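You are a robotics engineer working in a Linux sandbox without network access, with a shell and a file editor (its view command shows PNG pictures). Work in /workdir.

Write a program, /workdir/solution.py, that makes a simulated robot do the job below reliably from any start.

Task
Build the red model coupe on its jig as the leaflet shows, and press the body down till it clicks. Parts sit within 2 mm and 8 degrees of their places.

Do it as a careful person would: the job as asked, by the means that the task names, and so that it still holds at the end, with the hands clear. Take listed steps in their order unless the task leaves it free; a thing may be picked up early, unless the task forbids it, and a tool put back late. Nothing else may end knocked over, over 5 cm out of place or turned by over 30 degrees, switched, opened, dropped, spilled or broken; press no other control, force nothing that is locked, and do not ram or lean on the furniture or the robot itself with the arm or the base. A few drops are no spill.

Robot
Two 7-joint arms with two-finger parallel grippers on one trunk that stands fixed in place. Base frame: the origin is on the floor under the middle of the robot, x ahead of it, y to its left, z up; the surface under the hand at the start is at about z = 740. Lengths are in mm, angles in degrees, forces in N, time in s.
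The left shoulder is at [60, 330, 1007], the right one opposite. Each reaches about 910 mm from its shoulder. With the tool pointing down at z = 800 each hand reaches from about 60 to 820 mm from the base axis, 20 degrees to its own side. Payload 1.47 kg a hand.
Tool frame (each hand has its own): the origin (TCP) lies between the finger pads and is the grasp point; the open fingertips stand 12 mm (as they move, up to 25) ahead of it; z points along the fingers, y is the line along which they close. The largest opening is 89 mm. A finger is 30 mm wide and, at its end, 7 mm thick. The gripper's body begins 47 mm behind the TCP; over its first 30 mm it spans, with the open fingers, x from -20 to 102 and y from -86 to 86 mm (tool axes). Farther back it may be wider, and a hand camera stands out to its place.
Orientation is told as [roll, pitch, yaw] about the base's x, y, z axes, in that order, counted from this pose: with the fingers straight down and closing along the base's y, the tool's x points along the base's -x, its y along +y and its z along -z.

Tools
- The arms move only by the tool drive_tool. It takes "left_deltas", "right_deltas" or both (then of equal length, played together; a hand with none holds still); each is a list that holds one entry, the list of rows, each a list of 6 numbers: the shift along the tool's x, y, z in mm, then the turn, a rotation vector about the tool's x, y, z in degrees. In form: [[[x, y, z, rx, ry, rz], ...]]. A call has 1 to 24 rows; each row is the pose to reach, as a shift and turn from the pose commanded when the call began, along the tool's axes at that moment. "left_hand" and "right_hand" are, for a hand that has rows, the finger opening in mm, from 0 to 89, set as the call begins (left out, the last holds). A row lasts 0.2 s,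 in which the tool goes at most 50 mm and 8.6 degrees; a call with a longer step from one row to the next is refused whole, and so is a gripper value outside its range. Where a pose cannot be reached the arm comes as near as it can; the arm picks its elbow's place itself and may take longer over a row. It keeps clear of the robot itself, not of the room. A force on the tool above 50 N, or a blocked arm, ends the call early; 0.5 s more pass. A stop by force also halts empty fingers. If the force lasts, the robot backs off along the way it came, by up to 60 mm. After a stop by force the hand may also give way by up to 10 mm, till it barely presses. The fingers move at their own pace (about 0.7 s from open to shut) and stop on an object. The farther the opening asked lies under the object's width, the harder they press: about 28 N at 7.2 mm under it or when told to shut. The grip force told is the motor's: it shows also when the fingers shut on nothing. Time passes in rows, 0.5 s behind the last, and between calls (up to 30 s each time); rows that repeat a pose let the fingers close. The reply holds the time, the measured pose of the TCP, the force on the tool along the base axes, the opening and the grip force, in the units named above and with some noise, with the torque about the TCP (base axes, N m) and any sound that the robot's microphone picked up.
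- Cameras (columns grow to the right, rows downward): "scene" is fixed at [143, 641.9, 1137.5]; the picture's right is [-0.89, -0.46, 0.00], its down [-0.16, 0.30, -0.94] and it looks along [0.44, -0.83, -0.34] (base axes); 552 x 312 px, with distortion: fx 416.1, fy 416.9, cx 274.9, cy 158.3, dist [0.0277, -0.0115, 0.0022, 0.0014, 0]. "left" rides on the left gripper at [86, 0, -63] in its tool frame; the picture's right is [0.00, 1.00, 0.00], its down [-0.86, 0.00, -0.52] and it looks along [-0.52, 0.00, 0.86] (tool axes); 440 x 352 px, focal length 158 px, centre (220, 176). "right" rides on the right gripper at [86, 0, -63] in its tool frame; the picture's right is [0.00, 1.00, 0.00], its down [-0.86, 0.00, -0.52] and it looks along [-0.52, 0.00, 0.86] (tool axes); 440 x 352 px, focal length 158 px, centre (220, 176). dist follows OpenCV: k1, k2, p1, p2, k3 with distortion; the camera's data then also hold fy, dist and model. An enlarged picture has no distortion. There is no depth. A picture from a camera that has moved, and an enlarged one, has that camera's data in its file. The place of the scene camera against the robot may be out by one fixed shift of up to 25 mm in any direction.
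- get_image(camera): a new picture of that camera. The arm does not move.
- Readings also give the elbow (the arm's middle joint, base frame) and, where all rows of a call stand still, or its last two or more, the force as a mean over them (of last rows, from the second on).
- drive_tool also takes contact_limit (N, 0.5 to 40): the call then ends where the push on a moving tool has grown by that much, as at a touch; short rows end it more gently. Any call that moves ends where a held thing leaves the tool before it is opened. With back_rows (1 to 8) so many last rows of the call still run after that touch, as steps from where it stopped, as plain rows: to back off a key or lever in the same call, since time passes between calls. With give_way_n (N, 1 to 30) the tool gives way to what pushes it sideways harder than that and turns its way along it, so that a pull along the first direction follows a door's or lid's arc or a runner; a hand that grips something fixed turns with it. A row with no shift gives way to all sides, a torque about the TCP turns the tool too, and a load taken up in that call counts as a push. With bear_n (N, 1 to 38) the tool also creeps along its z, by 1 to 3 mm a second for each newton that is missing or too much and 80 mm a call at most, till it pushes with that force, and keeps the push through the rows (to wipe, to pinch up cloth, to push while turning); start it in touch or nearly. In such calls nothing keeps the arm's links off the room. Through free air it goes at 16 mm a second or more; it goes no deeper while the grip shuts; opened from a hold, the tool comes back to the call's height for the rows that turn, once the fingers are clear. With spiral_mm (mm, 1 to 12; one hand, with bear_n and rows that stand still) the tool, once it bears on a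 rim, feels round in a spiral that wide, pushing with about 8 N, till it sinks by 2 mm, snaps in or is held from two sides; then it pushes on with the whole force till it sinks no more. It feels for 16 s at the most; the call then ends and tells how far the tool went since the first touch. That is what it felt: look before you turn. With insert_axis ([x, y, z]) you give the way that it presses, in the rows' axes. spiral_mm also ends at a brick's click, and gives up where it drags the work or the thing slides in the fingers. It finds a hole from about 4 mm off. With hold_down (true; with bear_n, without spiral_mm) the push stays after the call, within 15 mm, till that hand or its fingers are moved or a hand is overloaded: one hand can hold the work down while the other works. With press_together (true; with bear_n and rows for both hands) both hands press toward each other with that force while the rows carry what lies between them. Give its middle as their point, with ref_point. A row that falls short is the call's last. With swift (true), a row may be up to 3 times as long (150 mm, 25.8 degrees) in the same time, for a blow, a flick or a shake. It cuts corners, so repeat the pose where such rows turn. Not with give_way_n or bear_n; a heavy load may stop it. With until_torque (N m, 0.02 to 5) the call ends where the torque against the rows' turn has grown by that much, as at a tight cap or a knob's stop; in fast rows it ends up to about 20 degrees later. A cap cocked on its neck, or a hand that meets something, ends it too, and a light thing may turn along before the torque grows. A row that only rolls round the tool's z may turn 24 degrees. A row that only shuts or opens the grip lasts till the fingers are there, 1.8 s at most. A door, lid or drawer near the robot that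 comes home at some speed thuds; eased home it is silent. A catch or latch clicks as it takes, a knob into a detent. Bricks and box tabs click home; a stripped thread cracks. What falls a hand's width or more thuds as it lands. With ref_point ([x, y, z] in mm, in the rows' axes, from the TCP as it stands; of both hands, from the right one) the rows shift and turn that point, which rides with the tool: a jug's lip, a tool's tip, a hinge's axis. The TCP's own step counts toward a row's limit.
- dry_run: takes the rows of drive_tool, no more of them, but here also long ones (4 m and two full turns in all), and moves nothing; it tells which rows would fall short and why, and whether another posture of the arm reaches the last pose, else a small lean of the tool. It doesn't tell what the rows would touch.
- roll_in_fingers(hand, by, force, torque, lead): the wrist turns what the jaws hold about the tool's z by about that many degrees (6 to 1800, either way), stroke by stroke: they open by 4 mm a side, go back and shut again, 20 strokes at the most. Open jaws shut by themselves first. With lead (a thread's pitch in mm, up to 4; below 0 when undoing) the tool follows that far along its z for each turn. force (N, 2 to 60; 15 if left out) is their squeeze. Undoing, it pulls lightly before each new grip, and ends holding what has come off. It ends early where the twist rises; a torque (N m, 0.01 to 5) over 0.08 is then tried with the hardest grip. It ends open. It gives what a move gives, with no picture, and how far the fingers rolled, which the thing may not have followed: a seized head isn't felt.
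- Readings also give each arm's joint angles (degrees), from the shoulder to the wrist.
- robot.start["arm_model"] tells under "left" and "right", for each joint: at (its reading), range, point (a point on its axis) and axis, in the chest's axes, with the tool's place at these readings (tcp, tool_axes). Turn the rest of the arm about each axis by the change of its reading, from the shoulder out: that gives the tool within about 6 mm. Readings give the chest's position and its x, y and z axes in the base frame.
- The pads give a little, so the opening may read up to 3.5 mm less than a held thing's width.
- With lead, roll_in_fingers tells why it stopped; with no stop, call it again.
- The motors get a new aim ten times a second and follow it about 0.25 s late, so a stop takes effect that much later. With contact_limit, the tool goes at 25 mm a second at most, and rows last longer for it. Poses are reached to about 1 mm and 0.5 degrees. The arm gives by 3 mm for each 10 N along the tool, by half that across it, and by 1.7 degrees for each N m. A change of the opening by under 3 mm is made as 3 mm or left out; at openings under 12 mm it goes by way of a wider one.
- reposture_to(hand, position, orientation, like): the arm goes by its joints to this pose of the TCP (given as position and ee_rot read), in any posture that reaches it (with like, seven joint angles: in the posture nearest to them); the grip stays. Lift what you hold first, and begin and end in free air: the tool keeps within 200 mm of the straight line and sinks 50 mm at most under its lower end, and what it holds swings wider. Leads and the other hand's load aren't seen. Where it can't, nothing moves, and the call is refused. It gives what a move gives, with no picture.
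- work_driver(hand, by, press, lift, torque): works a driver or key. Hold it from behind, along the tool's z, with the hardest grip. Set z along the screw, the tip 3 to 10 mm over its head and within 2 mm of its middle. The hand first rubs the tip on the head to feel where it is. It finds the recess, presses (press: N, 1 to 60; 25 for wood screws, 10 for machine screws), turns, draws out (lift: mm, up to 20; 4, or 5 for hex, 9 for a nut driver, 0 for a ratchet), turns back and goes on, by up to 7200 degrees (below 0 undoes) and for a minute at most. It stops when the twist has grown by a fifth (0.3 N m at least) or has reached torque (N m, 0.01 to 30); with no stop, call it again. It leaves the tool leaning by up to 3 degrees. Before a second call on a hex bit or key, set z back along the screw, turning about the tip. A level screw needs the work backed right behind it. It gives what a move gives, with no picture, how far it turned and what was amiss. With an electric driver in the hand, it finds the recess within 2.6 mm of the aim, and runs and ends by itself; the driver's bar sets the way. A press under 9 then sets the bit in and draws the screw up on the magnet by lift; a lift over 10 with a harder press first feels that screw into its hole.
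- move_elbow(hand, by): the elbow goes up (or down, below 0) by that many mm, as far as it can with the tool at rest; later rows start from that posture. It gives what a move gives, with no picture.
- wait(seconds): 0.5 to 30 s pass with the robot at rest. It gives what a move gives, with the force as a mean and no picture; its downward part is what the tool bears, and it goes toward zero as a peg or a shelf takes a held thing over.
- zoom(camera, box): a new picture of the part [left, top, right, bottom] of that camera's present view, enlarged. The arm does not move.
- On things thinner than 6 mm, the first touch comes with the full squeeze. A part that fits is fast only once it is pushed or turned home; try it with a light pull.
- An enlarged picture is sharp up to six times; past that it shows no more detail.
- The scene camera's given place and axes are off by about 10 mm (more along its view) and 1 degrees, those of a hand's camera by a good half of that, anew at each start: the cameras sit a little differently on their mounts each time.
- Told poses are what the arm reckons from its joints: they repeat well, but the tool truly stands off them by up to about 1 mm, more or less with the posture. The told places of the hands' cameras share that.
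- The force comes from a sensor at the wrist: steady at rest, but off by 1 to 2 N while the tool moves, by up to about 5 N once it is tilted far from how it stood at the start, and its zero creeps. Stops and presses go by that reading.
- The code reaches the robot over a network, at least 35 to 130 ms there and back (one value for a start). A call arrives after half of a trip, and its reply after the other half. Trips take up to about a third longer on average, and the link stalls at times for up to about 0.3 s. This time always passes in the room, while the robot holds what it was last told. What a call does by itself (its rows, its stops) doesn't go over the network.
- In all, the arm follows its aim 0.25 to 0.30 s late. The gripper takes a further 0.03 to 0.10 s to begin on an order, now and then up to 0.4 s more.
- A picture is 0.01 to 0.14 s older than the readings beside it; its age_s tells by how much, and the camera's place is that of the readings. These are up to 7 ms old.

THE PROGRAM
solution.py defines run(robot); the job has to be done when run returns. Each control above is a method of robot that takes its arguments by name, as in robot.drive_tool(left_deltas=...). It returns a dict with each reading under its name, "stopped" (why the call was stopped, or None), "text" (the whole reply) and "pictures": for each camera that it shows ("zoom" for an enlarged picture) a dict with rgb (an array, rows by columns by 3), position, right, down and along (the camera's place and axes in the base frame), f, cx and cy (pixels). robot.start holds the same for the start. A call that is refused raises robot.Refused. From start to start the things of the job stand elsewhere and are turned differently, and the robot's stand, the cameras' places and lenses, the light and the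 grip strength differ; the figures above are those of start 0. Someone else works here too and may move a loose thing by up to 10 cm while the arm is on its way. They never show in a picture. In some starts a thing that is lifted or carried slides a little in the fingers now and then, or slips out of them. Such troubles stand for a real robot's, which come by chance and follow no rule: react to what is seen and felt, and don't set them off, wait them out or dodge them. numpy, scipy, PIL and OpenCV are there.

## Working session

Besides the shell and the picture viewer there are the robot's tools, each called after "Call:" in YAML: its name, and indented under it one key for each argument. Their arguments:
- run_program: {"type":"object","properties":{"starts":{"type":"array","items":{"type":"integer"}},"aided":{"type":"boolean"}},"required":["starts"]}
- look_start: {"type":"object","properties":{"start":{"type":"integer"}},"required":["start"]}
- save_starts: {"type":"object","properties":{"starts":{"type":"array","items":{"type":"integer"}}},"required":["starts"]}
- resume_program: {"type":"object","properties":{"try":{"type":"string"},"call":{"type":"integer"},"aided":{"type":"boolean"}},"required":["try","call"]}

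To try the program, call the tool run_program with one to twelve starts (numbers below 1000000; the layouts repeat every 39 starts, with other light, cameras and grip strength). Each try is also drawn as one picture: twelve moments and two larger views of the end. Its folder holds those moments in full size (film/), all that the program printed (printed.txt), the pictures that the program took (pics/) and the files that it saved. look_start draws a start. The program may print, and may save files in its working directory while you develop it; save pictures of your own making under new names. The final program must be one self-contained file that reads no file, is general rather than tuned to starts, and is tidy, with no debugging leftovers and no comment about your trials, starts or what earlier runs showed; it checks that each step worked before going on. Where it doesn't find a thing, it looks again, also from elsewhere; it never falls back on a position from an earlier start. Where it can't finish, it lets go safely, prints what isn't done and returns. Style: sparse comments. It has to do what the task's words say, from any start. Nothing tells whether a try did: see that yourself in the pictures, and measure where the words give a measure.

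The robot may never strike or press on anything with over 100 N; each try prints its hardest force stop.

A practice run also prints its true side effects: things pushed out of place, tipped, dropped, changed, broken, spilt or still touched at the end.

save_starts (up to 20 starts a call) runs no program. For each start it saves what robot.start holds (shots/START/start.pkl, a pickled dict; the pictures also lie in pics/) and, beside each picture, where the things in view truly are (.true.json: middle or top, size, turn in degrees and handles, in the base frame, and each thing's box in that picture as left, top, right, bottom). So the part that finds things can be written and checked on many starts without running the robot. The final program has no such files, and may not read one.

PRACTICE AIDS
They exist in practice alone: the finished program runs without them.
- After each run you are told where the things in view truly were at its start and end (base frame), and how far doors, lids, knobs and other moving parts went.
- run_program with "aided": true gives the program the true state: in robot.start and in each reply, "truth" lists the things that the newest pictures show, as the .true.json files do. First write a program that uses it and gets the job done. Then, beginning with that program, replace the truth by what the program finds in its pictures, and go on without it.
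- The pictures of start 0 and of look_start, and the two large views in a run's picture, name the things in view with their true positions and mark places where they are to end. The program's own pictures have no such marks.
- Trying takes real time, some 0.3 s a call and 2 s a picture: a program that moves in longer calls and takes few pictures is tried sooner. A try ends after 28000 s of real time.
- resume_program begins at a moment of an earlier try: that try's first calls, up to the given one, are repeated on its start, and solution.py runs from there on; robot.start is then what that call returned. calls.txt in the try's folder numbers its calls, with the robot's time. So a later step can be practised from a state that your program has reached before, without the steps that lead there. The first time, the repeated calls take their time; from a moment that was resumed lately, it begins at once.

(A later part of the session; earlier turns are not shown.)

Call:
run_program:
  starts: [104,107,77,79,85,90]

```text
start 104: the program ran to its end; ended at 1526 s after 824 calls; force stops 0; side effects: none; picture: runs/036_start104/film.png
truly, at the start (base frame, mm): wheel set middle [542.0, 191.0, 759.0], turned -99.0 degrees; wheel set middle [598.0, 64.0, 763.0], turned -90.0 degrees; engine block middle [694.0, 239.0, 750.0], turned 63.0 degrees; intake plenum middle [589.0, -37.0, 754.0], turned 27.0 degrees; intake plenum middle [748.0, 48.0, 754.0], turned -54.0 degrees; rear silencer middle [525.0, -157.0, 754.0], turned 68.0 degrees; spare wheel middle [559.0, -103.0, 754.0], turned 174.0 degrees; cockpit tub middle [733.0, -326.0, 760.0], turned -117.0 degrees; tan bucket seat middle [682.0, -240.0, 766.0], turned -145.0 degrees; tan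 bucket seat middle [693.0, -409.0, 756.0], turned -109.0 degrees; cockpit dashboard middle [560.0, -297.0, 757.0], turned -35.0 degrees; rear wing middle [790.0, -427.0, 746.0], turned 6.0 degrees; coupe body middle [759.0, -106.0, 770.0], turned 81.0 degrees; black floor pan middle [630.0, -95.0, 769.0], turned -90.0 degrees; coupe project board middle [670.0, -95.0, 753.0], turned -90.0 degrees
truly, at the end (base frame, mm): wheel set middle [630.0, -150.0, 772.0], turned -90.0 degrees; wheel set middle [630.0, -43.0, 772.0], turned -90.0 degrees; engine block middle [629.0, -40.0, 778.0], turned -89.0 degrees; intake plenum middle [639.0, -41.0, 787.0], turned 91.0 degrees; intake plenum middle [620.0, -41.0, 787.0], turned -89.0 degrees; rear silencer middle [630.0, -12.0, 774.0], turned -90.0 degrees; spare wheel middle [630.0, -168.0, 772.0], turned -167.0 degrees; cockpit tub middle [629.0, -96.0, 778.0], turned -90.0 degrees; tan bucket seat middle [613.0, -85.0, 786.0], turned -90.0 degrees; tan bucket seat middle [645.0, -85.0, 786.0], turned -90.0 degrees; cockpit dashboard middle [629.0, -118.0, 785.0], turned -90.0 degrees; rear wing middle [629.0, -13.0, 804.0], turned -90.0 degrees; coupe body middle [630.0, -95.0, 786.0], turned -90.0 degrees
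[820] The coupe is built and its body has clicked home.

start 107: the program ran to its end; ended at 892 s after 377 calls; force stops 0; side effects: none; picture: runs/036_start107/film.png
truly, at the start (base frame, mm): wheel set middle [608.0, 201.0, 759.0], turned 18.0 degrees; wheel set middle [569.0, -64.0, 759.0], turned 150.0 degrees; engine block middle [561.0, 115.0, 755.0], turned 6.0 degrees; intake plenum middle [640.0, -48.0, 754.0], turned 110.0 degrees; intake plenum middle [875.0, -105.0, 745.0], turned -98.0 degrees; rear silencer middle [678.0, 236.0, 746.0], turned -89.0 degrees; spare wheel middle [575.0, -221.0, 751.0], turned 92.0 degrees; cockpit tub middle [786.0, -403.0, 758.0], turned -23.0 degrees; tan bucket seat middle [686.0, -211.0, 766.0], turned 0.0 degrees; tan bucket seat middle [583.0, -144.0, 766.0], turned 149.0 degrees; cockpit dashboard middle [669.0, -300.0, 757.0], turned 105.0 degrees; rear wing middle [560.0, -373.0, 746.0], turned -168.0 degrees; coupe body middle [792.0, -95.0, 770.0], turned -90.0 degrees; black floor pan middle [680.0, -95.0, 769.0], turned -90.0 degrees
truly, at the end (base frame, mm): wheel set middle [680.0, -43.0, 772.0], turned 90.0 degrees; wheel set middle [680.0, -150.0, 772.0], turned 90.0 degrees; engine block middle [681.0, -41.0, 778.0], turned -90.0 degrees; intake plenum middle [456.0, -4.0, 744.0], turned 122.0 degrees; intake plenum middle [875.0, -105.0, 745.0], turned -98.0 degrees; rear silencer middle [678.0, 236.0, 746.0], turned -89.0 degrees; spare wheel middle [575.0, -221.0, 751.0], turned 95.0 degrees; cockpit tub middle [786.0, -403.0, 758.0], turned -23.0 degrees; tan bucket seat middle [686.0, -211.0, 766.0], turned 0.0 degrees; tan bucket seat middle [583.0,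 -144.0, 766.0], turned 149.0 degrees; cockpit dashboard middle [669.0, -300.0, 757.0], turned 105.0 degrees; rear wing middle [560.0, -373.0, 746.0], turned -168.0 degrees; coupe body middle [786.0, -113.0, 770.0], turned -91.0 degrees
[375] Not done: the plenum could not be fitted. Still to be fitted: plenum, plenum, silencer, spare wheel, tub, seat, seat, dashboard, body, wing.

start 77: the program ran to its end; ended at 1521 s after 728 calls; force stops 0; side effects: none; picture: runs/036_start77/film.png
truly, at the start (base frame, mm): wheel set middle [545.0, 146.0, 759.0], turned -130.0 degrees; wheel set middle [556.0, 22.0, 763.0], turned 165.0 degrees; engine block middle [802.0, 143.0, 760.0], turned 98.0 degrees; intake plenum middle [610.0, -36.0, 754.0], turned 50.0 degrees; intake plenum middle [768.0, 15.0, 754.0], turned -90.0 degrees; rear silencer middle [708.0, 187.0, 746.0], turned 165.0 degrees; spare wheel middle [577.0, -144.0, 754.0], turned -28.0 degrees; cockpit tub middle [701.0, -426.0, 760.0], turned 106.0 degrees; tan bucket seat middle [838.0, -373.0, 752.0], turned -177.0 degrees; tan bucket seat middle [533.0, -106.0, 766.0], turned 175.0 degrees; cockpit dashboard middle [548.0, -353.0, 757.0], turned -8.0 degrees; rear wing middle [509.0, -167.0, 749.0], turned -114.0 degrees; coupe body middle [742.0, -145.0, 770.0], turned -90.0 degrees; black floor pan middle [630.0, -145.0, 769.0], turned -90.0 degrees; coupe project board middle [670.0, -145.0, 753.0], turned -90.0 degrees
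truly, at the end (base frame, mm): wheel set middle [630.0, -200.0, 772.0], turned -90.0 degrees; wheel set middle [630.0, -93.0, 772.0], turned 90.0 degrees; engine block middle [629.0, -91.0, 778.0], turned -90.0 degrees; intake plenum middle [620.0, -91.0, 787.0], turned 90.0 degrees; intake plenum middle [639.0, -91.0, 787.0], turned -90.0 degrees; rear silencer middle [629.0, -62.0, 774.0], turned -90.0 degrees; spare wheel middle [629.0, -219.0, 772.0], turned 37.0 degrees; cockpit tub middle [630.0, -147.0, 778.0], turned -90.0 degrees; tan bucket seat middle [645.0, -135.0, 786.0], turned -91.0 degrees; tan bucket seat middle [614.0, -135.0, 786.0], turned -90.0 degrees; cockpit dashboard middle [629.0, -169.0, 785.0], turned -91.0 degrees; rear wing middle [630.0, -63.0, 804.0], turned -91.0 degrees; coupe body middle [630.0, -145.0, 786.0], turned -90.0 degrees
[726] The coupe is built and its body has clicked home.

start 79: the program ran to its end; ended at 1462 s after 746 calls; force stops 0; side effects: none; picture: runs/036_start79/film.png
truly, at the start (base frame, mm): wheel set middle [565.0, 301.0, 759.0], turned -175.0 degrees; wheel set middle [693.0, 337.0, 753.0], turned 82.0 degrees; engine block middle [627.0, 257.0, 760.0], turned 61.0 degrees; intake plenum middle [501.0, 111.0, 754.0], turned -128.0 degrees; intake plenum middle [679.0, 224.0, 754.0], turned -70.0 degrees; rear silencer middle [482.0, 159.0, 756.0], turned -107.0 degrees; spare wheel middle [475.0, -163.0, 751.0], turned 74.0 degrees; cockpit tub middle [607.0, -327.0, 755.0], turned -152.0 degrees; tan bucket seat middle [712.0, -234.0, 766.0], turned -10.0 degrees; tan bucket seat middle [648.0, -213.0, 766.0], turned -91.0 degrees; cockpit dashboard middle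 [493.0, -248.0, 757.0], turned 150.0 degrees; rear wing middle [734.0, -328.0, 746.0], turned 64.0 degrees; coupe body middle [692.0, 5.0, 770.0], turned -90.0 degrees; black floor pan middle [580.0, 5.0, 769.0], turned -90.0 degrees; coupe project board middle [620.0, 5.0, 753.0], turned -90.0 degrees
truly, at the end (base frame, mm): wheel set middle [580.0, -51.0, 772.0], turned 90.0 degrees; wheel set middle [580.0, 57.0, 772.0], turned 90.0 degrees; engine block middle [580.0, 59.0, 778.0], turned -89.0 degrees; intake plenum middle [590.0, 58.0, 787.0], turned -89.0 degrees; intake plenum middle [570.0, 58.0, 787.0], turned -89.0 degrees; rear silencer middle [580.0, 88.0, 774.0], turned -90.0 degrees; spare wheel middle [580.0, -69.0, 772.0], turned -7.0 degrees; cockpit tub middle [580.0, 3.0, 778.0], turned -90.0 degrees; tan bucket seat middle [563.0, 15.0, 786.0], turned -90.0 degrees; tan bucket seat middle [596.0, 14.0, 786.0], turned -90.0 degrees; cockpit dashboard middle [580.0, -19.0, 785.0], turned -90.0 degrees; rear wing middle [580.0, 86.0, 804.0], turned -90.0 degrees; coupe body middle [580.0, 4.0, 786.0], turned -90.0 degrees
[744] The coupe is built and its body has clicked home.

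start 85: the program ran to its end; ended at 1547 s after 809 calls; force stops 0; side effects: none; picture: runs/036_start85/film.png
truly, at the start (base frame, mm): wheel set middle [552.0, 113.0, 763.0], turned -35.0 degrees; wheel set middle [643.0, 236.0, 753.0], turned 79.0 degrees; engine block middle [774.0, 167.0, 760.0], turned -167.0 degrees; intake plenum middle [533.0, -14.0, 754.0], turned -32.0 degrees; rear silencer middle [696.0, 162.0, 756.0], turned 29.0 degrees; spare wheel middle [643.0, 65.0, 754.0], turned 47.0 degrees; cockpit tub middle [643.0, -276.0, 760.0], turned 179.0 degrees; tan bucket seat middle [513.0, -151.0, 756.0], turned -153.0 degrees; tan bucket seat middle [744.0, -400.0, 752.0], turned -173.0 degrees; cockpit dashboard middle [540.0, -402.0, 755.0], turned -24.0 degrees; rear wing middle [511.0, -223.0, 752.0], turned 82.0 degrees; coupe body middle [742.0, -95.0, 770.0], turned -90.0 degrees; folded blue t-shirt middle [604.0, 602.0, 771.0], turned -89.0 degrees; folded blue t-shirt middle [613.0, 607.0, 750.0], turned -91.0 degrees
truly, at the end (base frame, mm): wheel set middle [630.0, -150.0, 772.0], turned -90.0 degrees; wheel set middle [630.0, -43.0, 772.0], turned 91.0 degrees; engine block middle [630.0, -41.0, 778.0], turned -89.0 degrees; intake plenum middle [620.0, -42.0, 787.0], turned -90.0 degrees; intake plenum middle [640.0, -42.0, 787.0], turned -89.0 degrees; rear silencer middle [630.0, -12.0, 774.0], turned -90.0 degrees; spare wheel middle [630.0, -169.0, 772.0], turned 46.0 degrees; cockpit tub middle [630.0, -97.0, 778.0], turned -90.0 degrees; tan bucket seat middle [614.0, -86.0, 786.0], turned -91.0 degrees; cockpit dashboard middle [630.0, -120.0, 785.0], turned -90.0 degrees; rear wing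 middle [630.0, -14.0, 804.0], turned -91.0 degrees; coupe body middle [630.0, -96.0, 786.0], turned -90.0 degrees
[807] The coupe is built and its body has clicked home.

start 90: the program ran to its end; ended at 1436 s after 760 calls; force stops 0; side effects: none; picture: runs/036_start90/film.png
truly, at the start (base frame, mm): wheel set middle [619.0, 189.0, 763.0], turned -5.0 degrees; wheel set middle [517.0, 21.0, 759.0], turned 84.0 degrees; engine block middle [534.0, 96.0, 760.0], turned 171.0 degrees; intake plenum middle [747.0, 254.0, 753.0], turned -125.0 degrees; intake plenum middle [783.0, 79.0, 754.0], turned -137.0 degrees; rear silencer middle [756.0, 192.0, 756.0], turned -137.0 degrees; spare wheel middle [532.0, -175.0, 754.0], turned -173.0 degrees; cockpit tub middle [740.0, -304.0, 760.0], turned 27.0 degrees; tan bucket seat middle [530.0, -112.0, 766.0], turned -172.0 degrees; tan bucket seat middle [546.0, -213.0, 766.0], turned -12.0 degrees; cockpit dashboard middle [551.0, -279.0, 757.0], turned 118.0 degrees; rear wing middle [601.0, -378.0, 746.0], turned -82.0 degrees; coupe body middle [742.0, -45.0, 770.0], turned -90.0 degrees; black floor pan middle [630.0, -45.0, 769.0], turned -90.0 degrees; coupe project board middle [670.0, -45.0, 753.0], turned -90.0 degrees
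truly, at the end (base frame, mm): wheel set middle [629.0, -100.0, 772.0], turned -90.0 degrees; wheel set middle [630.0, 7.0, 772.0], turned 90.0 degrees; engine block middle [629.0, 9.0, 778.0], turned -90.0 degrees; intake plenum middle [639.0, 9.0, 787.0], turned -90.0 degrees; intake plenum middle [619.0, 9.0, 787.0], turned -90.0 degrees; rear silencer middle [629.0, 37.0, 774.0], turned -90.0 degrees; spare wheel middle [630.0, -120.0, 772.0], turned -82.0 degrees; cockpit tub middle [629.0, -47.0, 778.0], turned -90.0 degrees; tan bucket seat middle [613.0, -36.0, 786.0], turned -90.0 degrees; tan bucket seat middle [645.0, -36.0, 786.0], turned -90.0 degrees; cockpit dashboard middle [630.0, -70.0, 785.0], turned -90.0 degrees; rear wing middle [630.0, 36.0, 804.0], turned -90.0 degrees; coupe body middle [630.0, -46.0, 786.0], turned -90.0 degrees
[756] The coupe is built and its body has clicked home.
```

```bash
cd /workdir && cut -c1-220 runs/036_start107/printed.txt | sed -n 1,400p | grep -v "^ *straight" | tail -150
```

```text
[375] Not done: the plenum could not be fitted. Still to be fitted: plenum, plenum, silencer, spare wheel, tub, seat, seat, dashboard, body, wing.
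```

```bash
cd /workdir && cat src/j_hands.py src/h_plan.py
```

```text
from i_bench import *  #DEV

# ---------------------------------------------------------------- handling a part

SQUEEZE = 8.0  # how far under a part's width the fingers are told to shut
TOUCH = 4.0  # N


class Hold:
    """A part between an arm's fingers."""

    def __init__(self, arm, part, held):
        self.arm, self.part, self.width = arm, part, arm.opening
        self.set(held)

    def set(self, held):
        self.held, self.part.pose = held, self.arm.pose @ held
        self.arm.load = apply(held, self.part.shape.corners)

    @property
    def lost(self):
        return self.arm.opening < max(self.width - 5, 1.5)


def misplacement(kind, pose, goal):
    """The shift of the middle along the goal's axes, and the turn, from the goal to the pose."""
    nearest = max(inv(goal) @ pose @ kind.symmetries, key=np.trace)
    spin = untwist(nearest)[3:] * kind.turns_that_matter
    return np.r_[apply(nearest, kind.shape.middle) - kind.shape.middle, spin]


def fit_in_hand(part, view, expected):
    """The support and the pose of a part between the fingers; it may have slid and tipped, or sit askew."""
    tip = view.tool @ shift(z=tip_reach(view.opening) - 3)
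    down = unit(np.cross(tip[:3, 1], np.cross(tip[:3, 1], UP)))
    slides = np.arange(-6, 11, 1.5)
    searches = ((1.05, slides, [0], range(-12, 13, 4), [0]), (3.15, (-3, 0, 3), range(-21, 22, 3), (-3, 0, 3), range(-4, 5, 2)),
                (1.05, slides, [0], range(-90, 91, 5), [0]))
    fits = []
    for reach, *ways in searches:
        guesses = [shift(*down * slid) @ tip @ turn(*spin) @ inv(tip) @ expected for slid, *spin in itertools.product(*ways)]
        pose = best_fit(part.shape, [view], guesses, lattice(reach, 0.35) @ tip[:3, :3].T, (0.1, 1, 3, 1, 2, 2), view.tool, expected)
        fits.append((edge_support(part.shape, [view], pose), pose))
        if fits[-1][0] > (0.75 if len(fits) == 1 else 0.9) * part.clarity:
            break
    return max(fits, key=lambda fit: fit[0])


class Hands(Bench):
    def __init__(self, robot):
        super().__init__(robot)
        self.hold = None

    def approach(self, plan):
        for pick in itertools.islice(plan.picks(), 6):
            with suppress(OutOfReach):
                self.go(pick.arm, plan.part.pose @ pick.grip @ shift(z=-28), pick.opening)
                return pick
        raise Setback(f"no way was found to take the {plan.part.kind.name}")

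    def pick(self, plan, wary):
        """Lifts the part; tells whether it is held squarely."""
        part = plan.part
        arm, grip, held, width, opening, square = self.approach(plan)
        view = self.look_at(arm, part, 8)
        seen = best_fit(part.shape, [view], [part.pose], lattice(2, 0.35), (1, 1, 0.02, 0.02, 0.02, 0.1))
        print("pre", (seen - part.pose)[:3, 3].round(1), edge_support(part.shape, [view], seen).round(2))  #DEV
        part.pose = seen
        note("pre", [view], part)  #DEV
        if edge_support(part.shape, [view], seen) < (0.7 if wary else 0.45) * part.clarity:
            raise Setback(f"the {part.kind.name} has moved")
        tool = seen @ grip
        if not (arm.move(tool @ shift(z=-16), stride=4, contact_limit=TOUCH) and arm.move(tool, stride=1.5, contact_limit=TOUCH)):
            if not close(arm.pose, tool, 1.8, 2):
                arm.move(tool @ shift(z=-28), stride=10)
                part.failed_grips.append(tool)
                raise Setback(f"the fingers did not get down to the {part.kind.name}")
        arm.grip(width - SQUEEZE)
        astray = apply(inv(arm.pose) @ tool, 20 * UP) - 20 * UP
        print("grip", arm.opening, width, astray.round(1), arm.force)  #DEV
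        self.hold = Hold(arm, part, shift(astray[0], 0, astray[2]) @ held)
        if abs(arm.opening - width) > (3 if square else 8) or self.hold.lost:
            self.release(opening - min(arm.opening, width))
            part.failed_grips.append(tool)
            raise Setback(f"the fingers missed the {part.kind.name}")
        aside = self.way_out(part, tool, width)
        if not arm.move(shift(*aside) @ tool, shift(*aside + 14 * UP) @ tool, stride=4, contact_limit=3 * TOUCH) and not self.hold.lost:
            if arm.reply["stopped"]:
                self.release()
                raise Setback(f"the {part.kind.name} did not come free")
        return square

    def way_out(self, part, tool, width):
        """The shift that frees the part from under whatever overhangs it."""
        cloud = apply(part.pose, part.shape.skin[:200])
        things = [(shape, inv(pose)) for shape, pose in self.table.things(part) if shape is not BOARD]

        def rubbing(aside):
            way = np.vstack([np.linspace(0.5 * UP, aside, 5), aside * 0.85 + np.arange(3, 36, 3)[:, None] * UP])
            points = (cloud + way[:, None]).reshape(-1, 3)
            return sum((shape.distance(apply(into, points)) < 0).sum() for shape, into in things) + norm(aside)

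        asides = [apply(turn(z=yaw), [distance, 0, 0.8]) for distance in (5, 10, 18, 30) for yaw in range(0, 360, 30)]
        room = self.table.room(np.array([shift(*aside) @ tool for aside in asides]), width, width, part)
        return min([np.zeros(3), *np.array(asides)[room > 1]], key=rubbing)

    def look_in_hand(self):
        hold = self.hold
        arm, part = hold.arm, hold.part
        shape = part.shape  #DEV
        hold.set(hold.held)
        view = self.look_at(arm, part, 9)
        support, pose = fit_in_hand(part, view, view.tool @ hold.held)
        print("hand", (apply(inv(view.tool) @ pose, shape.middle) - apply(hold.held, shape.middle)).round(1), untwist(inv(view.tool) @ pose @ inv(hold.held))[3:].round(1), support.round(2))  #DEV
        edges = Edges(part.shape, view, part.pose, 0.6)
        if support > 0.3 and len(edges.index) > 0.42 * edges.expected:
            hold.set(inv(view.tool) @ pose)
        note("hand", [view], part)  #DEV
        if hold.lost:
            raise Setback(f"the {part.kind.name} slipped out of the fingers")

    def release(self, gap=RELEASE_GAP + 0.3):
        """Eases the push, opens till the fingers press on nothing, and draws back."""
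        hold, self.hold = self.hold, None
        arm = hold.arm
        hold.set(hold.held)
        arm.load = np.zeros((0, 3))
        arm.move(shift(z=max((arm.pose - arm.aim)[2, 3], 0)) @ arm.aim)
        for opening in np.minimum(hold.width + gap + np.array([0, 3.3, 6.6]), WIDEST):
            arm.grip(opening)
            if arm.squeeze < 1 and abs(arm.opening - opening) < 1:
                break
            print("   still squeezing", opening, arm.opening, arm.squeeze)  #DEV
        arm.move(arm.aim @ shift(z=-22), stride=3, contact_limit=2 * TOUCH)

    def free_spot(self, part):
        """A level place, well clear of everything, where both arms can work."""
        table = self.table
        local = lattice(300, 15) + [0, 0, MAT_Z]
        beyond = beyond_board(local).max(1)
        local[beyond > 0, 2] = TABLE_Z
        spots = apply(table.jig, local)
        cloud = np.vstack([apply(pose, shape.cloud[::5]) for shape, pose in table.things(part) if shape is not BOARD]
                          + [apply(table.jig, BOARD.cloud[BOARD.cloud[:, 2] > MAT_Z + 1])])
        room = np.minimum(cKDTree(cloud[:, :2]).query(spots[:, :2])[0], np.where(beyond > 0, beyond + 10, 30 - beyond))
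        costs = 5 * np.maximum(part.shape.radius + 70 - room, 0) + norm(spots[:, :2] - (450, 0), axis=1)
        return spots[np.where(spots[:, 0] > 390, costs, np.inf).argmin()]

    def set_down(self, plan):
        hold = self.hold
        arm, spot = hold.arm, self.free_spot(hold.part)
        for _ in range(3):
            cost, tool = plan.setting_down(arm, hold.held, hold.width, spot)
            print("set down", round(cost, 1), spot.round(), lean_of(tool).round())  #DEV
            with suppress(OutOfReach):
                self.go(arm, shift(z=12) @ tool)
                rest = tool @ hold.held
                self.look_in_hand()
                if close(tool @ hold.held, rest, 12, 6):
                    break
        self.touch_down(spot[2])

    def touch_down(self, level):
        arm, part, width = self.hold.arm, self.hold.part, self.hold.width
        lowest = np.vstack([apply(arm.aim, arm.load) + 1.5 * UP, apply(arm.aim, hand_corners(width, width + PICK_GAP)) - 0.5 * UP])[:, 2].min()
        rest = shift(z=level - lowest) @ arm.aim
        if lowest < level + 17 or arm.move(shift(z=13) @ rest, stride=5, contact_limit=TOUCH):
            arm.move(rest, stride=1, contact_limit=0.6 * TOUCH)
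        self.release(PICK_GAP)
        part.pose = part.kind.toppled(part.pose)

    def let_go(self):
        """Leaves the hands empty after a setback."""
        hold = self.hold
        if hold and not hold.lost:
            spot = self.free_spot(hold.part)
            with suppress(Setback):
                self.go(hold.arm, shift(*spot + 30 * UP - apply(hold.arm.aim, hold.arm.load).min(0)) @ hold.arm.aim)
            if not hold.lost:
                self.touch_down(spot[2])
        if self.hold:
            print("LOST", hold.part.kind.name, apply(inv(self.table.jig) @ hold.arm.pose @ hold.held, hold.part.shape.middle).round())  #DEV
            self.release()
from g_find import *  #DEV

# ---------------------------------------------------------------- choosing grips

PICK_GAP, RELEASE_GAP = 6.0, 3.0  # how much wider than the part the fingers stand
REGRIP_COST = 4.0
LEANS = np.array([turn(x=roll) @ turn(y=pitch) @ DOWN for roll in (0, -11, 11, -22, 22) for pitch in range(-55, 56, 5)])
WOBBLES = np.array([turn(x, y) for x, y in ((0, 0), (10, 0), (-10, 0), (0, 10), (0, -10))])

Pick = namedtuple("Pick", "arm grip held width opening square")  # grip: the tool in the part's frame; held: the part in the tool's


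def tightness(room, least=0.6):
    return np.where(room > least, 0.3 * np.maximum(3.3 - room, 0) ** 2, np.inf)


def pose_costs(table, arms, part, tools, widths, gap, easy_lean):
    """By arm, the costs of the tool's poses; these are given by symmetry and grip."""
    strain = np.array([arm.strain(tools) + 0.2 * arm.strain(shift(z=40) @ tools) - arm.sign * tools[..., 1, 3] / 1000 for arm in arms])
    room = np.zeros(tools.shape[:2])
    for i, width in itertools.product(range(len(tools)), set(widths)):
        some = (lean_of(tools[i]) < 66) & (strain[:, i].min(0) < np.inf) & (widths == width)
        if some.any():
            room[i, some] = table.room(tools[i, some], width - 2, min(width + gap, WIDEST), part)
    return strain + tightness(room) + (lean_of(tools) / easy_lean) ** 2


def hand_height(tools, width):
    """How far the hand stands over z = 0 in each of these poses."""
    corners = hand_corners(width - 2, min(width + PICK_GAP, WIDEST))
    return (tools[..., 2, :3] @ corners.T + tools[..., 2, 3:] - 8 * (corners[:, 2] < -40)).min(-1)


def taking_costs(tools, widths):
    """The costs of taking a part off a bare table with the tool in these poses."""
    room = np.zeros(len(tools))
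    for width in set(widths):
        room[widths == width] = hand_height(tools[widths == width], width)
    return tightness(room, 1.0) + np.where(lean_of(tools) < 62, (lean_of(tools) / 45) ** 2, np.inf)


def leaving_costs(kind, grips, widths, stance_costs):
    """By grip and lean, the cost of leaving a part on a bare table and of going on from the stance that it settles in."""
    turns, which = np.unique(grips[:, :3, :3].round(4), axis=0, return_inverse=True)
    which = which.ravel()
    ups = np.einsum("tij,lwj->tlwi", turns, (WOBBLES @ LEANS[:, None])[..., 2, :3])
    faces, ups = kind.settled(ups), ups[:, :, 0]
    lowest = (ups @ kind.shape.corners.T).min(-1)
    tipping = ups @ kind.centre - lowest - kind.face_heights[faces[..., 0]]
    by_turn = (lean_of(LEANS) / 45) ** 2 + tipping / 2.5 + stance_costs[kind.stance_of_face[faces]].mean(-1)
    gap = lowest[which] - np.einsum("gli,gi->gl", ups[which], grips[:, :3, 3]) + 1
    for width in set(widths):
        gap[widths == width] -= hand_height(LEANS, width)
    return np.where(gap < 12, by_turn[which] + np.maximum(gap, 0) / 2.5, np.inf)


def pinches(part):
    """Grips, with widths and costs, on whatever stands out from a part that lies awkwardly."""
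    cloud, found = apply(part.pose, part.shape.cloud), []
    for yaw, pitch, roll in itertools.product(range(0, 180, 10), (0, -25, 25, -45, 45), (0, -15, 15, -28, 28)):
        frame = tool_pose(apply(part.pose, part.kind.centre), yaw, pitch) @ turn(x=roll)
        points = apply(inv(frame), cloud)
        for side, depth in itertools.product((0, -7, 7, -14, 14, -21, 21, -30, 30), (3, 4.5, 6, 9, 13)):
            between = points[abs(points[:, 0] - side) < 14]
            if len(between):
                tip = between[:, 2].min() + depth
                between = between[between[:, 2] < tip - 0.7]
                ends = between[:, 1].min(), between[:, 1].max()
                one, other = (between[abs(between[:, 1] - end) < 0.8][:, ::2] for end in ends)
                overlap = np.minimum(one.max(0), other.max(0)) - np.maximum(one.min(0), other.min(0))
                width, skew = np.ceil(ends[1] - ends[0]), norm(np.minimum(overlap, 0))
                if 2 < width < 82 and skew < 0.25 * width and max(one[:, 1].min(), other[:, 1].min()) < tip - 2.2:
                    cost = 8 * skew / width + 8 / np.sqrt(np.prod(np.maximum(overlap, 0) + 1)) + 0.05 * abs(one[:, 0].mean())
                    found += [(inv(part.pose) @ frame @ shift(side, np.mean(ends), tip - tip_reach(width)) @ turn(z=flip), width, cost)
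                              for flip in (0, 180)]
    return part.kind.unhindered(*map(np.array, zip(*found)), 0)


class Plan:
    """What it costs to get a part to its place from each grip, be it by setting it down and taking it anew."""

    def __init__(self, table, arms, part, goal):
        self.table, self.arms, self.part, self.goal = table, arms, part, goal
        kind = part.kind
        grips, widths, own = kind.grips
        self.direct = pose_costs(table, arms, part, (goal @ kind.symmetries)[:, None] @ grips, widths, RELEASE_GAP, 18).min(1)
        rests = np.array([kind.lying(stance, np.zeros(3)) for stance in kind.stances])
        taking = np.min([[taking_costs(rest @ symmetry @ grips, widths) for rest in rests] for symmetry in kind.symmetries], axis=0) + own
        taking[1:] += (rests[1:, 2] @ np.r_[kind.centre, 1])[:, None] / 8  # a tall stance is shaky
        self.via_table = np.full(len(grips), np.inf)
        for _ in range(4):
            self.stance_costs = np.minimum((taking + np.minimum(self.direct.min(0), self.via_table)).min(1), 40)
            self.via_table = leaving_costs(kind, grips, widths, self.stance_costs).min(1) + REGRIP_COST

    def choices(self):
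        """Sets of grips, the squarest first: the grips by symmetry, how they end up holding, widths, costs, the fingers' gap."""
        kind = self.part.kind
        grips, widths, own = kind.grips
        grips, own = kind.symmetries[:, None] @ grips, own + np.minimum(self.direct, self.via_table)[:, None]
        for rolls in ([0], [-6, 6], [-12, 12], [-20, 20]):
            rolled = np.vstack([grips @ shift(z=15) @ turn(x=roll) @ shift(z=-15) for roll in rolls])
            yield rolled, np.vstack([grips] * len(rolls)), widths, own, PICK_GAP + 0.4 * rolls[-1], True
        grips, widths, own = pinches(self.part)
        own = own + leaving_costs(kind, grips, widths, self.stance_costs).min(1) / 8
        for gap in (PICK_GAP, 0.6 * PICK_GAP):
            yield grips[None], grips[None], widths, own, gap, False

    def picks(self):
        """Ways to take the part as it lies, best first; a grip that failed twice is not tried again."""
        part = self.part
        for grips, holding, widths, own, gap, square in self.choices():
            tools = part.pose @ grips
            costs = pose_costs(self.table, self.arms, part, tools, widths, gap, 45) + own
            failures = sum((abs(tools - tool)[..., :3, :] < (0.2, 0.2, 0.2, 6)).all((-1, -2)) for tool in part.failed_grips)
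            costs += np.where(failures > 1, np.inf, 3 * failures)
            while costs.min() < np.inf:
                hand, *best = np.unravel_index(costs.argmin(), costs.shape)
                best, width = tuple(best), widths[best[1]]
                print(f"  pick {self.arms[hand].side} cost {costs.min():.1f} w{widths[best[1]]:.0f} lean {lean_of(tools[best]):.0f} gap {gap} {square}")  #DEV
                yield Pick(self.arms[hand], grips[best], inv(holding[best]), width, min(width + gap, WIDEST), square)
                costs[hand][abs(tools - tools[best])[..., :3, :3].max((-1, -2)) < 0.2] = np.inf

    def fitting(self, arm, held, width):
        """The cost of fitting the part as it is held, and the tool's pose for it."""
        tools = self.goal @ self.part.kind.symmetries @ inv(held)
        room = self.table.room(tools, width - 2, width + RELEASE_GAP, self.part)
        costs = arm.strain(tools) + tightness(room + 0.4, 0.45) + (lean_of(tools) / 18) ** 2
        costs += abs(arm.wrist_turn(tools) - arm.wrist_turn(arm.pose)) / 300
        return costs.min(), tools[costs.argmin()]

    def setting_down(self, arm, held, width, spot):
        """The cost of setting the part down at a free spot and going on from there, and the tool's pose for it."""
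        leaving = leaving_costs(self.part.kind, inv(held)[None], np.array([width]), self.stance_costs)
        corners = [apply(lean @ held, self.part.shape.corners) for lean in LEANS]
        tools = np.array([shift(*-np.r_[points.mean(0)[:2], min(points[:, 2].min(), hand_height(lean, width) - 1)]) @ lean
                          for points, lean in zip(corners, LEANS)])
        tools = np.array([shift(*spot) @ turn(z=yaw) @ tools for yaw in range(0, 360, 20)])
        costs = np.minimum(leaving, 60 + lean_of(LEANS)) + REGRIP_COST + arm.strain(tools)
        costs += abs(tools[..., 0, 2]) + abs(arm.wrist_turn(tools) - arm.wrist_turn(arm.pose)) / 600
        return costs.min(), tools.reshape(-1, 4, 4)[costs.argmin()]
```

```bash
cd /workdir && ls runs/036_start107 | head; cat dev/lg; cat dev/x_rec.py; cat dev/notes.py dev/crop.py; dev/lg 036_start107 150 380 200
```

```text
calls.txt
film
film.png
log.txt
pics
printed.txt
record.pkl
solution.py
#!/bin/bash
f=$(ls -d /workdir/runs/${1}* /workdir/runs/*_start$1 2>/dev/null | grep -E "(^|/)($1|[0-9]+_start$1)$" | tail -1)
awk -v a=$2 -v b=$3 '{n=substr($1,2,length($1)-2)+0; if(n>=a&&n<=b) print}' $f/log.txt | tr -s ' ' | cut -c1-${4:-130}
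import pickle as _pk, time as _tm
class _Rec:
    def __init__(s,r):
        s.r=r; s.start=r.start; s.Refused=r.Refused; s.L=[]; s.n=0; s.put('start',{},r.start)
    def put(s,name,kw,rep):
        rep=dict(rep); rep['pictures']={k:{a:p[a] for a in ('position','right','down','along','f','cx','cy')} for k,p in rep.get('pictures',{}).items()} if name in('start','zoom','get_image') else {}
        s.L.append((name,kw,rep))
    def __getattr__(s,name):
        def call(**kw):
            s.n+=1; CALLS[0]=s.n
            try: rep=getattr(s.r,name)(**kw)
            except s.Refused as e:
                s.put(name,kw,dict(refused=str(e))); raise
            s.put(name,kw,rep); return rep
        return call
CALLS=[0]; NOTES=[]; STATE={}
def note(what,views,part,**more):
    b=STATE['bench']; t=b.table
    NOTES.append(dict(what=what,call=CALLS[0],kind=part.kind.name,pose=part.pose.copy(),jig=t.jig,leaflet=t.leaflet,
        others=[(p.kind.name,p.pose.copy(),p.step and STEPS.index(p.step)) for p in t.parts if p is not part],arms=[(a.mount,a.offset.copy(),a.bias_terms) for a in b.arms],
        views=[dict(call=v.call,pose=v.pose,focal=v.focal,centre=v.centre,tool=v.tool,opening=v.opening) for v in views],**more))
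_init=Bench.__init__
def _init2(self,robot): _init(self,robot); STATE['bench']=self
Bench.__init__=_init2
_run=run; _print=print
LOG=[]
def print(*a):
    s=' '.join(map(str,(f'[{CALLS[0]}]',)+a)); LOG.append(s)
    if any(w in s for w in ('Not done','is built')): _print(s[:150],flush=True)
def run(robot):
    np.set_printoptions(suppress=True,linewidth=200,legacy='1.25')
    if type(robot).__name__=='Replay': return _run(robot)
    r=_Rec(robot); t=_tm.process_time()
    try: _run(r)
    finally:
        with open('record.pkl','wb') as f: _pk.dump(dict(calls=r.L,notes=NOTES),f)
        print(f'cpu {_tm.process_time()-t:.0f}')
        with open('log.txt','w') as f: f.write('\n'.join(LOG)+'\n')
"""notes.py RUN [what[,what]] [kind] [from-to]: overlays of noted fits"""
from replay import *
from i_bench import *
K={k.name:k for k,*_ in STEPS}
def views_of(run,n):
    V=[]
    for d in n['views']:
        P=d['pose']; v=View(dict(rgb=pic(run,d['call']),f=d['focal'],cx=d['centre'][0]+.5,cy=d['centre'][1]+.5,position=P[:3,3],right=P[:3,0],down=P[:3,1],along=P[:3,2]))
        v.tool,v.opening,v.call=d['tool'],d['opening'],d['call']
        v.blockers=[(FINGER,p) for p in finger_poses(v.tool,v.opening)]+[(s,shift(z=-1.)@p) for s,p in [(PAN,n['jig']),(BOARD,n['jig'])]+[(K[k].shape,p) for k,p,_ in n['others']]]
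        V.append(v)
    return V
def select(run,what='',kind='',span='0-99999'):
    a,b=map(int,span.split('-'))
    return [n for n in record(run)['notes'] if (what in('','-') or n['what'] in what.split(',')) and (kind in('','-') or any(n['kind'].startswith(k) for k in kind.split(','))) and a<=n['call']<=b]
if __name__=='__main__':
    import os
    ims=[]
    for run in sys.argv[1].split(','):
      for n in select(run,*sys.argv[2:]):
        for v in views_of(run,n)[:int(os.environ.get('NV',9))]:
            im=overlay(v,[] if os.environ.get('RAW') else [(K[n['kind']].shape,n['pose'])]+([(K[n['base']].shape if n.get('base') else PAN,n['seen'])] if 'seen' in n else []),text=f"{run} {v.call} {n['what']} {n['kind']}",s=float(os.environ.get('S',440/v.size[0])))
            ims.append(im)
    print(len(ims)); sheet(ims[:24],int(os.environ.get('C',4)))
def state(run,call,kind=''):
    import k_build
    n=min(select(run,'examine',kind),key=lambda n:abs(n['call']-call)); b=k_build.Builder(Replay(run)); t=b.table; t.jig,t.leaflet=n['jig'],n['leaflet']
    for k,p,s in n['others']:
        t.parts.append(Part(K[k],p)); t.parts[-1].step=None if s is None else STEPS[s]
    part=Part(K[n['kind']],n['pose']); t.parts.append(part); return b,part
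"""crop.py RUNS what kind [span]: tight crops"""
from notes import *
import os
def crop(v,shape,pose,size=330,raw=False,text=None):
    px=v.project(apply(pose,shape.corners)); c=(px.min(0)+px.max(0))/2; h=np.ptp(px,axis=0).max()/2*1.15; s=size/2/h
    M=np.array([[s,0,size/2-s*c[0]],[0,s,size/2-s*c[1]]])
    im=cv2.warpAffine((255*(v.rgb/255.)**.7).astype('u1'),M,(size,size),flags=cv2.INTER_CUBIC)
    if not raw:
        e=Edges(shape,v,pose,.6,3000); q=v.project(apply(pose,e.points))*s+M[:,2]
        ok=e.weights(e.offset,max(.6*e.scale,2))/np.maximum(e.length,1e-3)>.2
        for p,o in zip(q.round().astype(int),ok): im[p[1]:p[1]+2,p[0]:p[0]+2]=(0,255,255) if o else (255,0,255)
    if text: cv2.putText(im,text,(3,14),0,.45,(0,0,0),3); cv2.putText(im,text,(3,14),0,.45,(255,255,0),1)
    return im
if __name__=='__main__':
    ims=[]
    for run in sys.argv[1].split(','):
        for n in select(run,*sys.argv[2:]):
            for v in views_of(run,n)[:int(os.environ.get('NV',9))]:
                ims.append(crop(v,K[n['kind']].shape,n['pose'],int(os.environ.get('S',330)),os.environ.get('RAW'),f"{run[-2:]} {v.call} {n['what']}"))
    print(len(ims)); sheet(ims[:int(os.environ.get('N',15))],int(os.environ.get('C',5)))
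[154] hand [-0. -0. -0.] [-0.1 1.4 -0.1] 0.7
[154] miss 0.7 [-0.5 -0.4 0.4 0.1 0. 0.2] [-0.4 0.5 2. ]
[164] check wheel [-0.2 -0.3 -0.2 -0.1 -0. 0.2] 0.67 base [ 0. -0.1 0.2]
[164] ===== wheel set
[201] straight right [15. 15. 0. 85. 0. 67. 15.] [16. 12. -2. 85. -4. 68. 16.] [ 0.2 -0.6 0.4 0.1 -0.2 0.1] None
[235] survey body792,-93 tub787,-401 dash670,-298 spar576,-220 seat687,-210 seat583,-143 engi561,115 wing561,-372 whee507,14 plen455,-4 sile677,235 plen875,-103
[244] straight left [ 41. 15. 0. 106. 0. 53. -79.] [ 45. 20. -3. 107. -21. 60. -65.] [ 0.2 -0.1 -0.3 -0.1 0.1 -0.1] None
[248] examine wheel set [ 239 238 84 -113] 0.69 [508.2 15.4 752.5] 2
[248] pick right cost 0.4 w77 lean 2 gap 6.0 True
[248] pick right cost 0.4 w77 lean 2 gap 6.0 True
[252] pre [ 0.8 -0.1 0. ] 0.71
[255] grip 77.1 77.0 [ 0. -0.2 0.6] [-1.5 -1.1 3.9]
[258] sight [ 0.1 -0.3 0.3] 172 0.6
[259] hand [ 0.7 0. -0.3] [-0. 8.3 0.2] 0.67
[265] hand [-0. 0.1 0.2] [ 0.3 -0.1 0.1] 0.62
[265] miss 0.0 [ 0. 0.3 0.2 -0.2 -0. -0.1] [0.5 0.2 2.1]
[275] check wheel [-0.1 -0.1 -0.2 -0. -0. -0. ] 0.68 base [-0. -0.1 0. ]
[275] ===== engine
[277] straight right [ 14. 15. 0. 85. 0. 53. 104.] [ 15. 34. -1. 87. 0. 59. 104.] [-0.5 -0.6 -1.1 -0.1 -0.1 0. ] None
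[280] straight left [-17. 15. 0. 144. 0. 76. 116.] [-18. -42. 1. 145. 1. 76. 114.] [-0.4 -0.4 0.5 -0. -0.1 0.2] None
[287] examine engine [ 357 357 282 282 -152] 0.7 [561.8 115.9 754.9] 17
[287] pick right cost 0.9 w38 lean 17 gap 6.0 True
[287] pick right cost 0.9 w38 lean 17 gap 6.0 True
[289] straight left [ 27. 15. 0. 122. 0. 32. -123.] [ 35. 12. -8. 123. -26. 37. -103.] [ 0.2 -0.3 -0.1 -0.1 0.1 0.2] None
[293] pre [ 0.3 0.4 -0. ] 0.72
[296] grip 36.8 37.6 [-0.2 -0.3 -0.1] [0.1 0. 0.2]
[300] sight [ 0.3 -0. 0.2] 120 0.65
[301] hand [-0. 0.3 0.3] [-0.5 0.2 0.1] 0.72
[306] hand [-0. 0.2 0.1] [-0.6 0. -0.6] 0.72
[306] miss 0.1 [ 0.3 0.3 -0.2 0.1 -0.7 0.9] [0.2 0.2 0.1]
[316] check engin [0. 0.3 0.1 0.1 0.1 0.4] 0.66 base [ 0.5 -0. -0.1]
[316] ===== plenum
[323] examine plenum [118 116 116 112 111] 0.5 [ 875.8 -103.9 745.4] 89
[323] rivals [-75. -76. -81. -84.]
[323] note obstacle body
[333] examine body [417 417 416 -13 -30] 0.59 [792.7 -93.7 769.9] 1
[333] pick right cost 7.0 w80 lean 30 gap 8.4 True
[333] pick right cost 7.0 w80 lean 30 gap 8.4 True
[335] pre [-0.4 0.3 0. ] 0.62
[338] grip 77.4 79.6 [-0.7 0. 0.1] [ 0.2 -0.5 0.4]
[339] set down 4.8 [395. 176. 739.] 30.0
[340] said ['stopped in row 5 (right hand): the held thing left the tool; the commanded pose is now the measured one'] [ 0.6 -0.1 0.4]
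[340] Trying again: the right arm was stopped on its way.
[340] LOST body [-48. 32. 59.]
[343] ===== plenum
[347] examine plenum [88 88 88 88 88] 0.7 [ 875.7 -104. 745.1] 89
[347] rivals [21. 9. 9. 7.]
[347] Trying again: no way was found to take the plenum.
[347] ===== plenum
[349] examine plenum [87 87 87 87 87] 0.7 [ 875.5 -103.6 745.3] 89
[349] rivals [16. 7. 6. 6.]
[349] Trying again: no way was found to take the plenum.
[349] ===== plenum
[352] examine plenum [88 87 87 87 87] 0.7 [ 875.8 -103.8 744.9] 89
[352] rivals [21. 8. 7. 6.]
[352] Trying again: no way was found to take the plenum.
[352] ===== plenum
[355] examine plenum [88 88 88 87 87] 0.7 [ 875.7 -103.8 745. ] 89
[355] rivals [22. 8. 8. 7.]
[355] Trying again: no way was found to take the plenum.
[355] ===== plenum
[357] examine plenum [89 89 89 89 89] 0.71 [ 875.8 -103.7 745. ] 89
[357] rivals [21. 9. 9. 7.]
[357] Trying again: no way was found to take the plenum.
[357] ===== plenum
[359] examine plenum [88 88 88 87 87] 0.7 [ 875.8 -103.7 744.9] 89
[359] rivals [21. 8. 7. 6.]
[359] Trying again: no way was found to take the plenum.
[359] ===== plenum
[361] examine plenum [88 88 87 87 87] 0.7 [ 875.9 -103.7 744.8] 89
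[361] rivals [20. 8. 8. 7.]
[361] Trying again: no way was found to take the plenum.
[361] ===== plenum
[363] examine plenum [88 88 88 88 88] 0.7 [ 875.8 -103.7 744.9] 89
[363] rivals [21. 8. 8. 7.]
[363] Trying again: no way was found to take the plenum.
[363] ===== plenum
[366] examine plenum [89 89 89 89 89] 0.71 [ 875.8 -103.9 745. ] 89
[366] rivals [21. 8. 8. 8.]
[366] Trying again: no way was found to take the plenum.
[366] ===== plenum
[369] examine plenum [90 90 89 89 89] 0.71 [ 875.8 -103.9 745. ] 89
[369] rivals [22. 8. 6. 6.]
[369] Trying again: no way was found to take the plenum.
[369] ===== plenum
[371] examine plenum [89 89 89 89 89] 0.71 [ 875.7 -103.9 745. ] 89
[371] rivals [22. 7. 6. 6.]
[371] Trying again: no way was found to take the plenum.
[371] ===== plenum
[373] examine plenum [90 89 89 89 89] 0.71 [ 876.4 -103.7 744.2] 89
[373] rivals [18. 8. 8. 6.]
[373] Trying again: no way was found to take the plenum.
[373] ===== plenum
[375] examine plenum [89 89 89 89 89] 0.71 [ 875.5 -103.8 744.9] 89
[375] rivals [21. 10. 9. 9.]
[375] Trying again: no way was found to take the plenum.
[375] Not done: the plenum could not be fitted. Still to be fitted: plenum, plenum, silencer, spare wheel, tub, seat, seat, dashboard, body, wing.
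[377] cpu 495
```

```bash
cd /workdir && for r in 032_start29 033_start68; do echo $r; grep -n "examine plenum" -A7 runs/$r/log.txt | grep -v straight | tr -s ' ' | cut -c1-160 | head -60; done
```

```text
032_start29
14:[108] examine plenum [361 361 70 39 -44] 0.77 [640.1 -48. 754.1] 0
15-[108] pick right cost 7.1 w14 lean 0 gap 6.0 False
16-[108] pick right cost 7.1 w14 lean 0 gap 6.0 False
17-[110] pre [ 0. -0.1 0. ] 0.77
18-[113] grip 11.2 14.0 [-0.8 -0.3 0.4] [0.1 0.3 0. ]
19-[114] set down 4.9 [455. -3. 739.] 0.0
20-[116] hand [-5.5 -0.5 -4.4] [-0.1 46.3 -0.8] 0.37
21-[116] set down 6.9 [455. -3. 739.] 35.0
--
67:[325] examine plenum [115 115 115 114 114] 0.5 [ 875.5 -105. 744.9] 89
68-[325] rivals [-73. -74. -77. -95.]
69-[325] note obstacle body
70-[335] examine body [305 304 304 -16 -90] 0.53 [792.1 -94.5 769.8] 0
71-[335] pick right cost 8.1 w80 lean 45 gap 8.4 True
72-[335] pick right cost 8.1 w80 lean 45 gap 8.4 True
73-[338] pre [ 0.2 0.3 -0. ] 0.55
74-[341] grip 78.4 79.6 [-0.2 -0.6 0.3] [0.1 0.9 0. ]
--
84:[366] examine plenum [131 131 101 88 88] 0.52 [ 875.4 -105.1 744.3] 89
85-[366] rivals [ -67. -69. -97. -107.]
86-[366] pick right cost 17.0 w30 lean 46 gap 6.0 True
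87-[366] pick right cost 17.0 w30 lean 46 gap 6.0 True
88-[369] pre [0.3 0.2 0. ] 0.8
89-[372] grip 30.1 30.1 [ 0.3 -0.1 -0.2] [-0.2 0.1 -0.1]
90-[373] set down 13.9 [395. -93. 739.] 20.0
--
95:[390] examine plenum [334 333 184 -50 -50] 0.7 [394.4 -88.9 745.1] 90
96-[390] pick right cost 8.2 w30 lean 0 gap 6.0 True
97-[390] pick right cost 8.2 w30 lean 0 gap 6.0 True
98-[393] pre [-0.1 -0.1 0. ] 0.79
99-[396] grip 30.1 30.1 [-0. -0.2 0. ] [-0.1 0.1 0.4]
100-[397] set down 7.7 [395. -93. 739.] 55.0
101-[399] hand [ 0. -0.2 -0. ] [-0.1 0.1 -0.4] 0.8
102-[400] said ['stopped in row 14 (right hand): touch'] [ 0. -0.2 0.5]
--
104:[412] examine plenum [414 414 414 83 83] 0.74 [394.3 -90.4 744.2] 0
105-[412] pick right cost 0.9 w30 lean 0 gap 6.0 True
106-[412] pick right cost 0.9 w30 lean 0 gap 6.0 True
107-[414] pre [-0.1 0.2 -0. ] 0.8
108-[417] grip 30.1 30.1 [-0.1 0.3 -0.6] [0.3 0.3 0.2]
109-[420] sight [ 0.4 -0.4 1.4] 141 0.74
110-[421] hand [ 0. -0. -0.] [ 0. -0.7 -0.1] 0.77
111-[426] hand [0. 0. 0.] [0.2 0.3 0.2] 0.74
--
115:[442] examine plenum [420 420 90 67 -76] 0.77 [460.2 -10.5 743.8] 0
116-[442] pick right cost 0.9 w30 lean 0 gap 6.0 True
117-[442] pick right cost 0.9 w30 lean 0 gap 6.0 True
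118-[444] pre [ 0.6 0.1 -0. ] 0.8
119-[447] grip 30.1 30.1 [ 0.1 -0.3 1.1] [0. 0. 2.7]
120-[450] sight [ 0.5 -0.2 0.9] 146 0.73
121-[451] hand [-0. -0. -0.2] [-0.1 -0.3 -0.2] 0.73
122-[457] hand [-1.1 -0.3 1. ] [-0. -1.3 -0.1] 0.83
033_start68
14:[103] examine plenum [339 339 339 72 71] 0.75 [640.4 -47.5 753.9] 0
15-[103] pick right cost 4.8 w13 lean 29 gap 3.5999999999999996 False
16-[103] pick right cost 4.8 w13 lean 29 gap 3.5999999999999996 False
17-[105] pre [-0.5 0.5 0. ] 0.73
18-[108] grip 11.1 13.0 [ 0.1 -0.2 0.1] [-0.3 -0.1 0.2]
19-[109] set down 5.5 [455. -4. 739.] 27.0
21-[113] hand [-1.4 0.8 -0. ] [-3.5 1.1 -6.9] 0.81
--
63:[237] examine plenum [177 176 176 -53 -60] 0.59 [ 875.5 -105.2 744.7] 90
64-[237] note obstacle body
65-[245] examine body [323 323 321 -6 -9] 0.54 [792.9 -95.1 769.6] 0
66-[245] pick right cost 7.5 w80 lean 30 gap 8.4 True
67-[245] pick right cost 7.5 w80 lean 30 gap 8.4 True
68-[247] pre [-0.4 0.4 -0. ] 0.63
69-[250] grip 78.0 79.6 [-0.1 -0.2 0.4] [-0.2 -0.4 0.1]
70-[251] set down 4.8 [396. 176. 739.] 30.0
--
76:[271] examine plenum [130 128 127 -40 -55] 0.52 [ 875.3 -105.2 744.7] 90
77-[271] rivals [ -54. -79. -90. -102.]
78-[271] pick right cost 17.1 w30 lean 45 gap 6.0 True
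79-[271] pick right cost 17.1 w30 lean 45 gap 6.0 True
80-[274] pre [ 0.4 -0.1 0. ] 0.84
81-[277] grip 30.0 30.1 [-0.5 -0.2 0.1] [-0.1 -0.7 0.3]
82-[278] set down 13.9 [395. -79. 739.] 20.0
--
87:[297] examine plenum [ 244 244 244 -73 -100] 0.6 [395.1 -75.5 745.9] 90
88-[297] pick right cost 8.1 w30 lean 0 gap 6.0 True
89-[297] pick right cost 8.1 w30 lean 0 gap 6.0 True
90-[300] pre [ 0. -0.3 -0. ] 0.81
91-[303] grip 30.0 30.1 [-0.5 -0. 0.4] [0. 0. 0.]
92-[304] set down 7.8 [395. -79. 739.] 55.0
93-[306] hand [-0. -0.4 0.1] [-0.2 0.6 -0.2] 0.8
94-[307] said ['stopped in row 13 (right hand): touch'] [ 0.6 -0.6 0.8]
--
96:[318] examine plenum [459 459 459 124 123] 0.78 [393.9 -73.2 744.6] 0
97-[318] pick right cost 0.9 w30 lean 0 gap 6.0 True
98-[318] pick right cost 0.9 w30 lean 0 gap 6.0 True
99-[320] pre [ 0.1 0.2 -0. ] 0.82
100-[323] grip 30.0 30.1 [0.3 0. 0.3] [ 0.1 -0.3 0.2]
101-[327] sight [ 0.4 -0.2 1.4] 149 0.64
102-[328] hand [ 0. 0.1 -0.1] [-0.1 -0.7 -0.4] 0.8
103-[333] hand [ 0. -0. 0.] [0.2 0.3 0.1] 0.8
--
107:[348] examine plenum [403 403 402 63 62] 0.73 [456.2 -3.6 743.7] 0
108-[348] pick right cost 0.9 w30 lean 0 gap 6.0 True
109-[348] pick right cost 0.9 w30 lean 0 gap 6.0 True
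110-[350] pre [-0.1 0.1 -0. ] 0.81
111-[353] grip 30.0 30.1 [0.1 0.2 0. ] [0.3 0. 0.4]
112-[356] sight [0.2 0.2 0.6] 148 0.74
113-[357] hand [-0. 0.1 -0.4] [-0.2 -0.5 -0.3] 0.75
114-[362] hand [-0.8 0.2 0.8] [ 0.1 -1.1 0.2] 0.83
```

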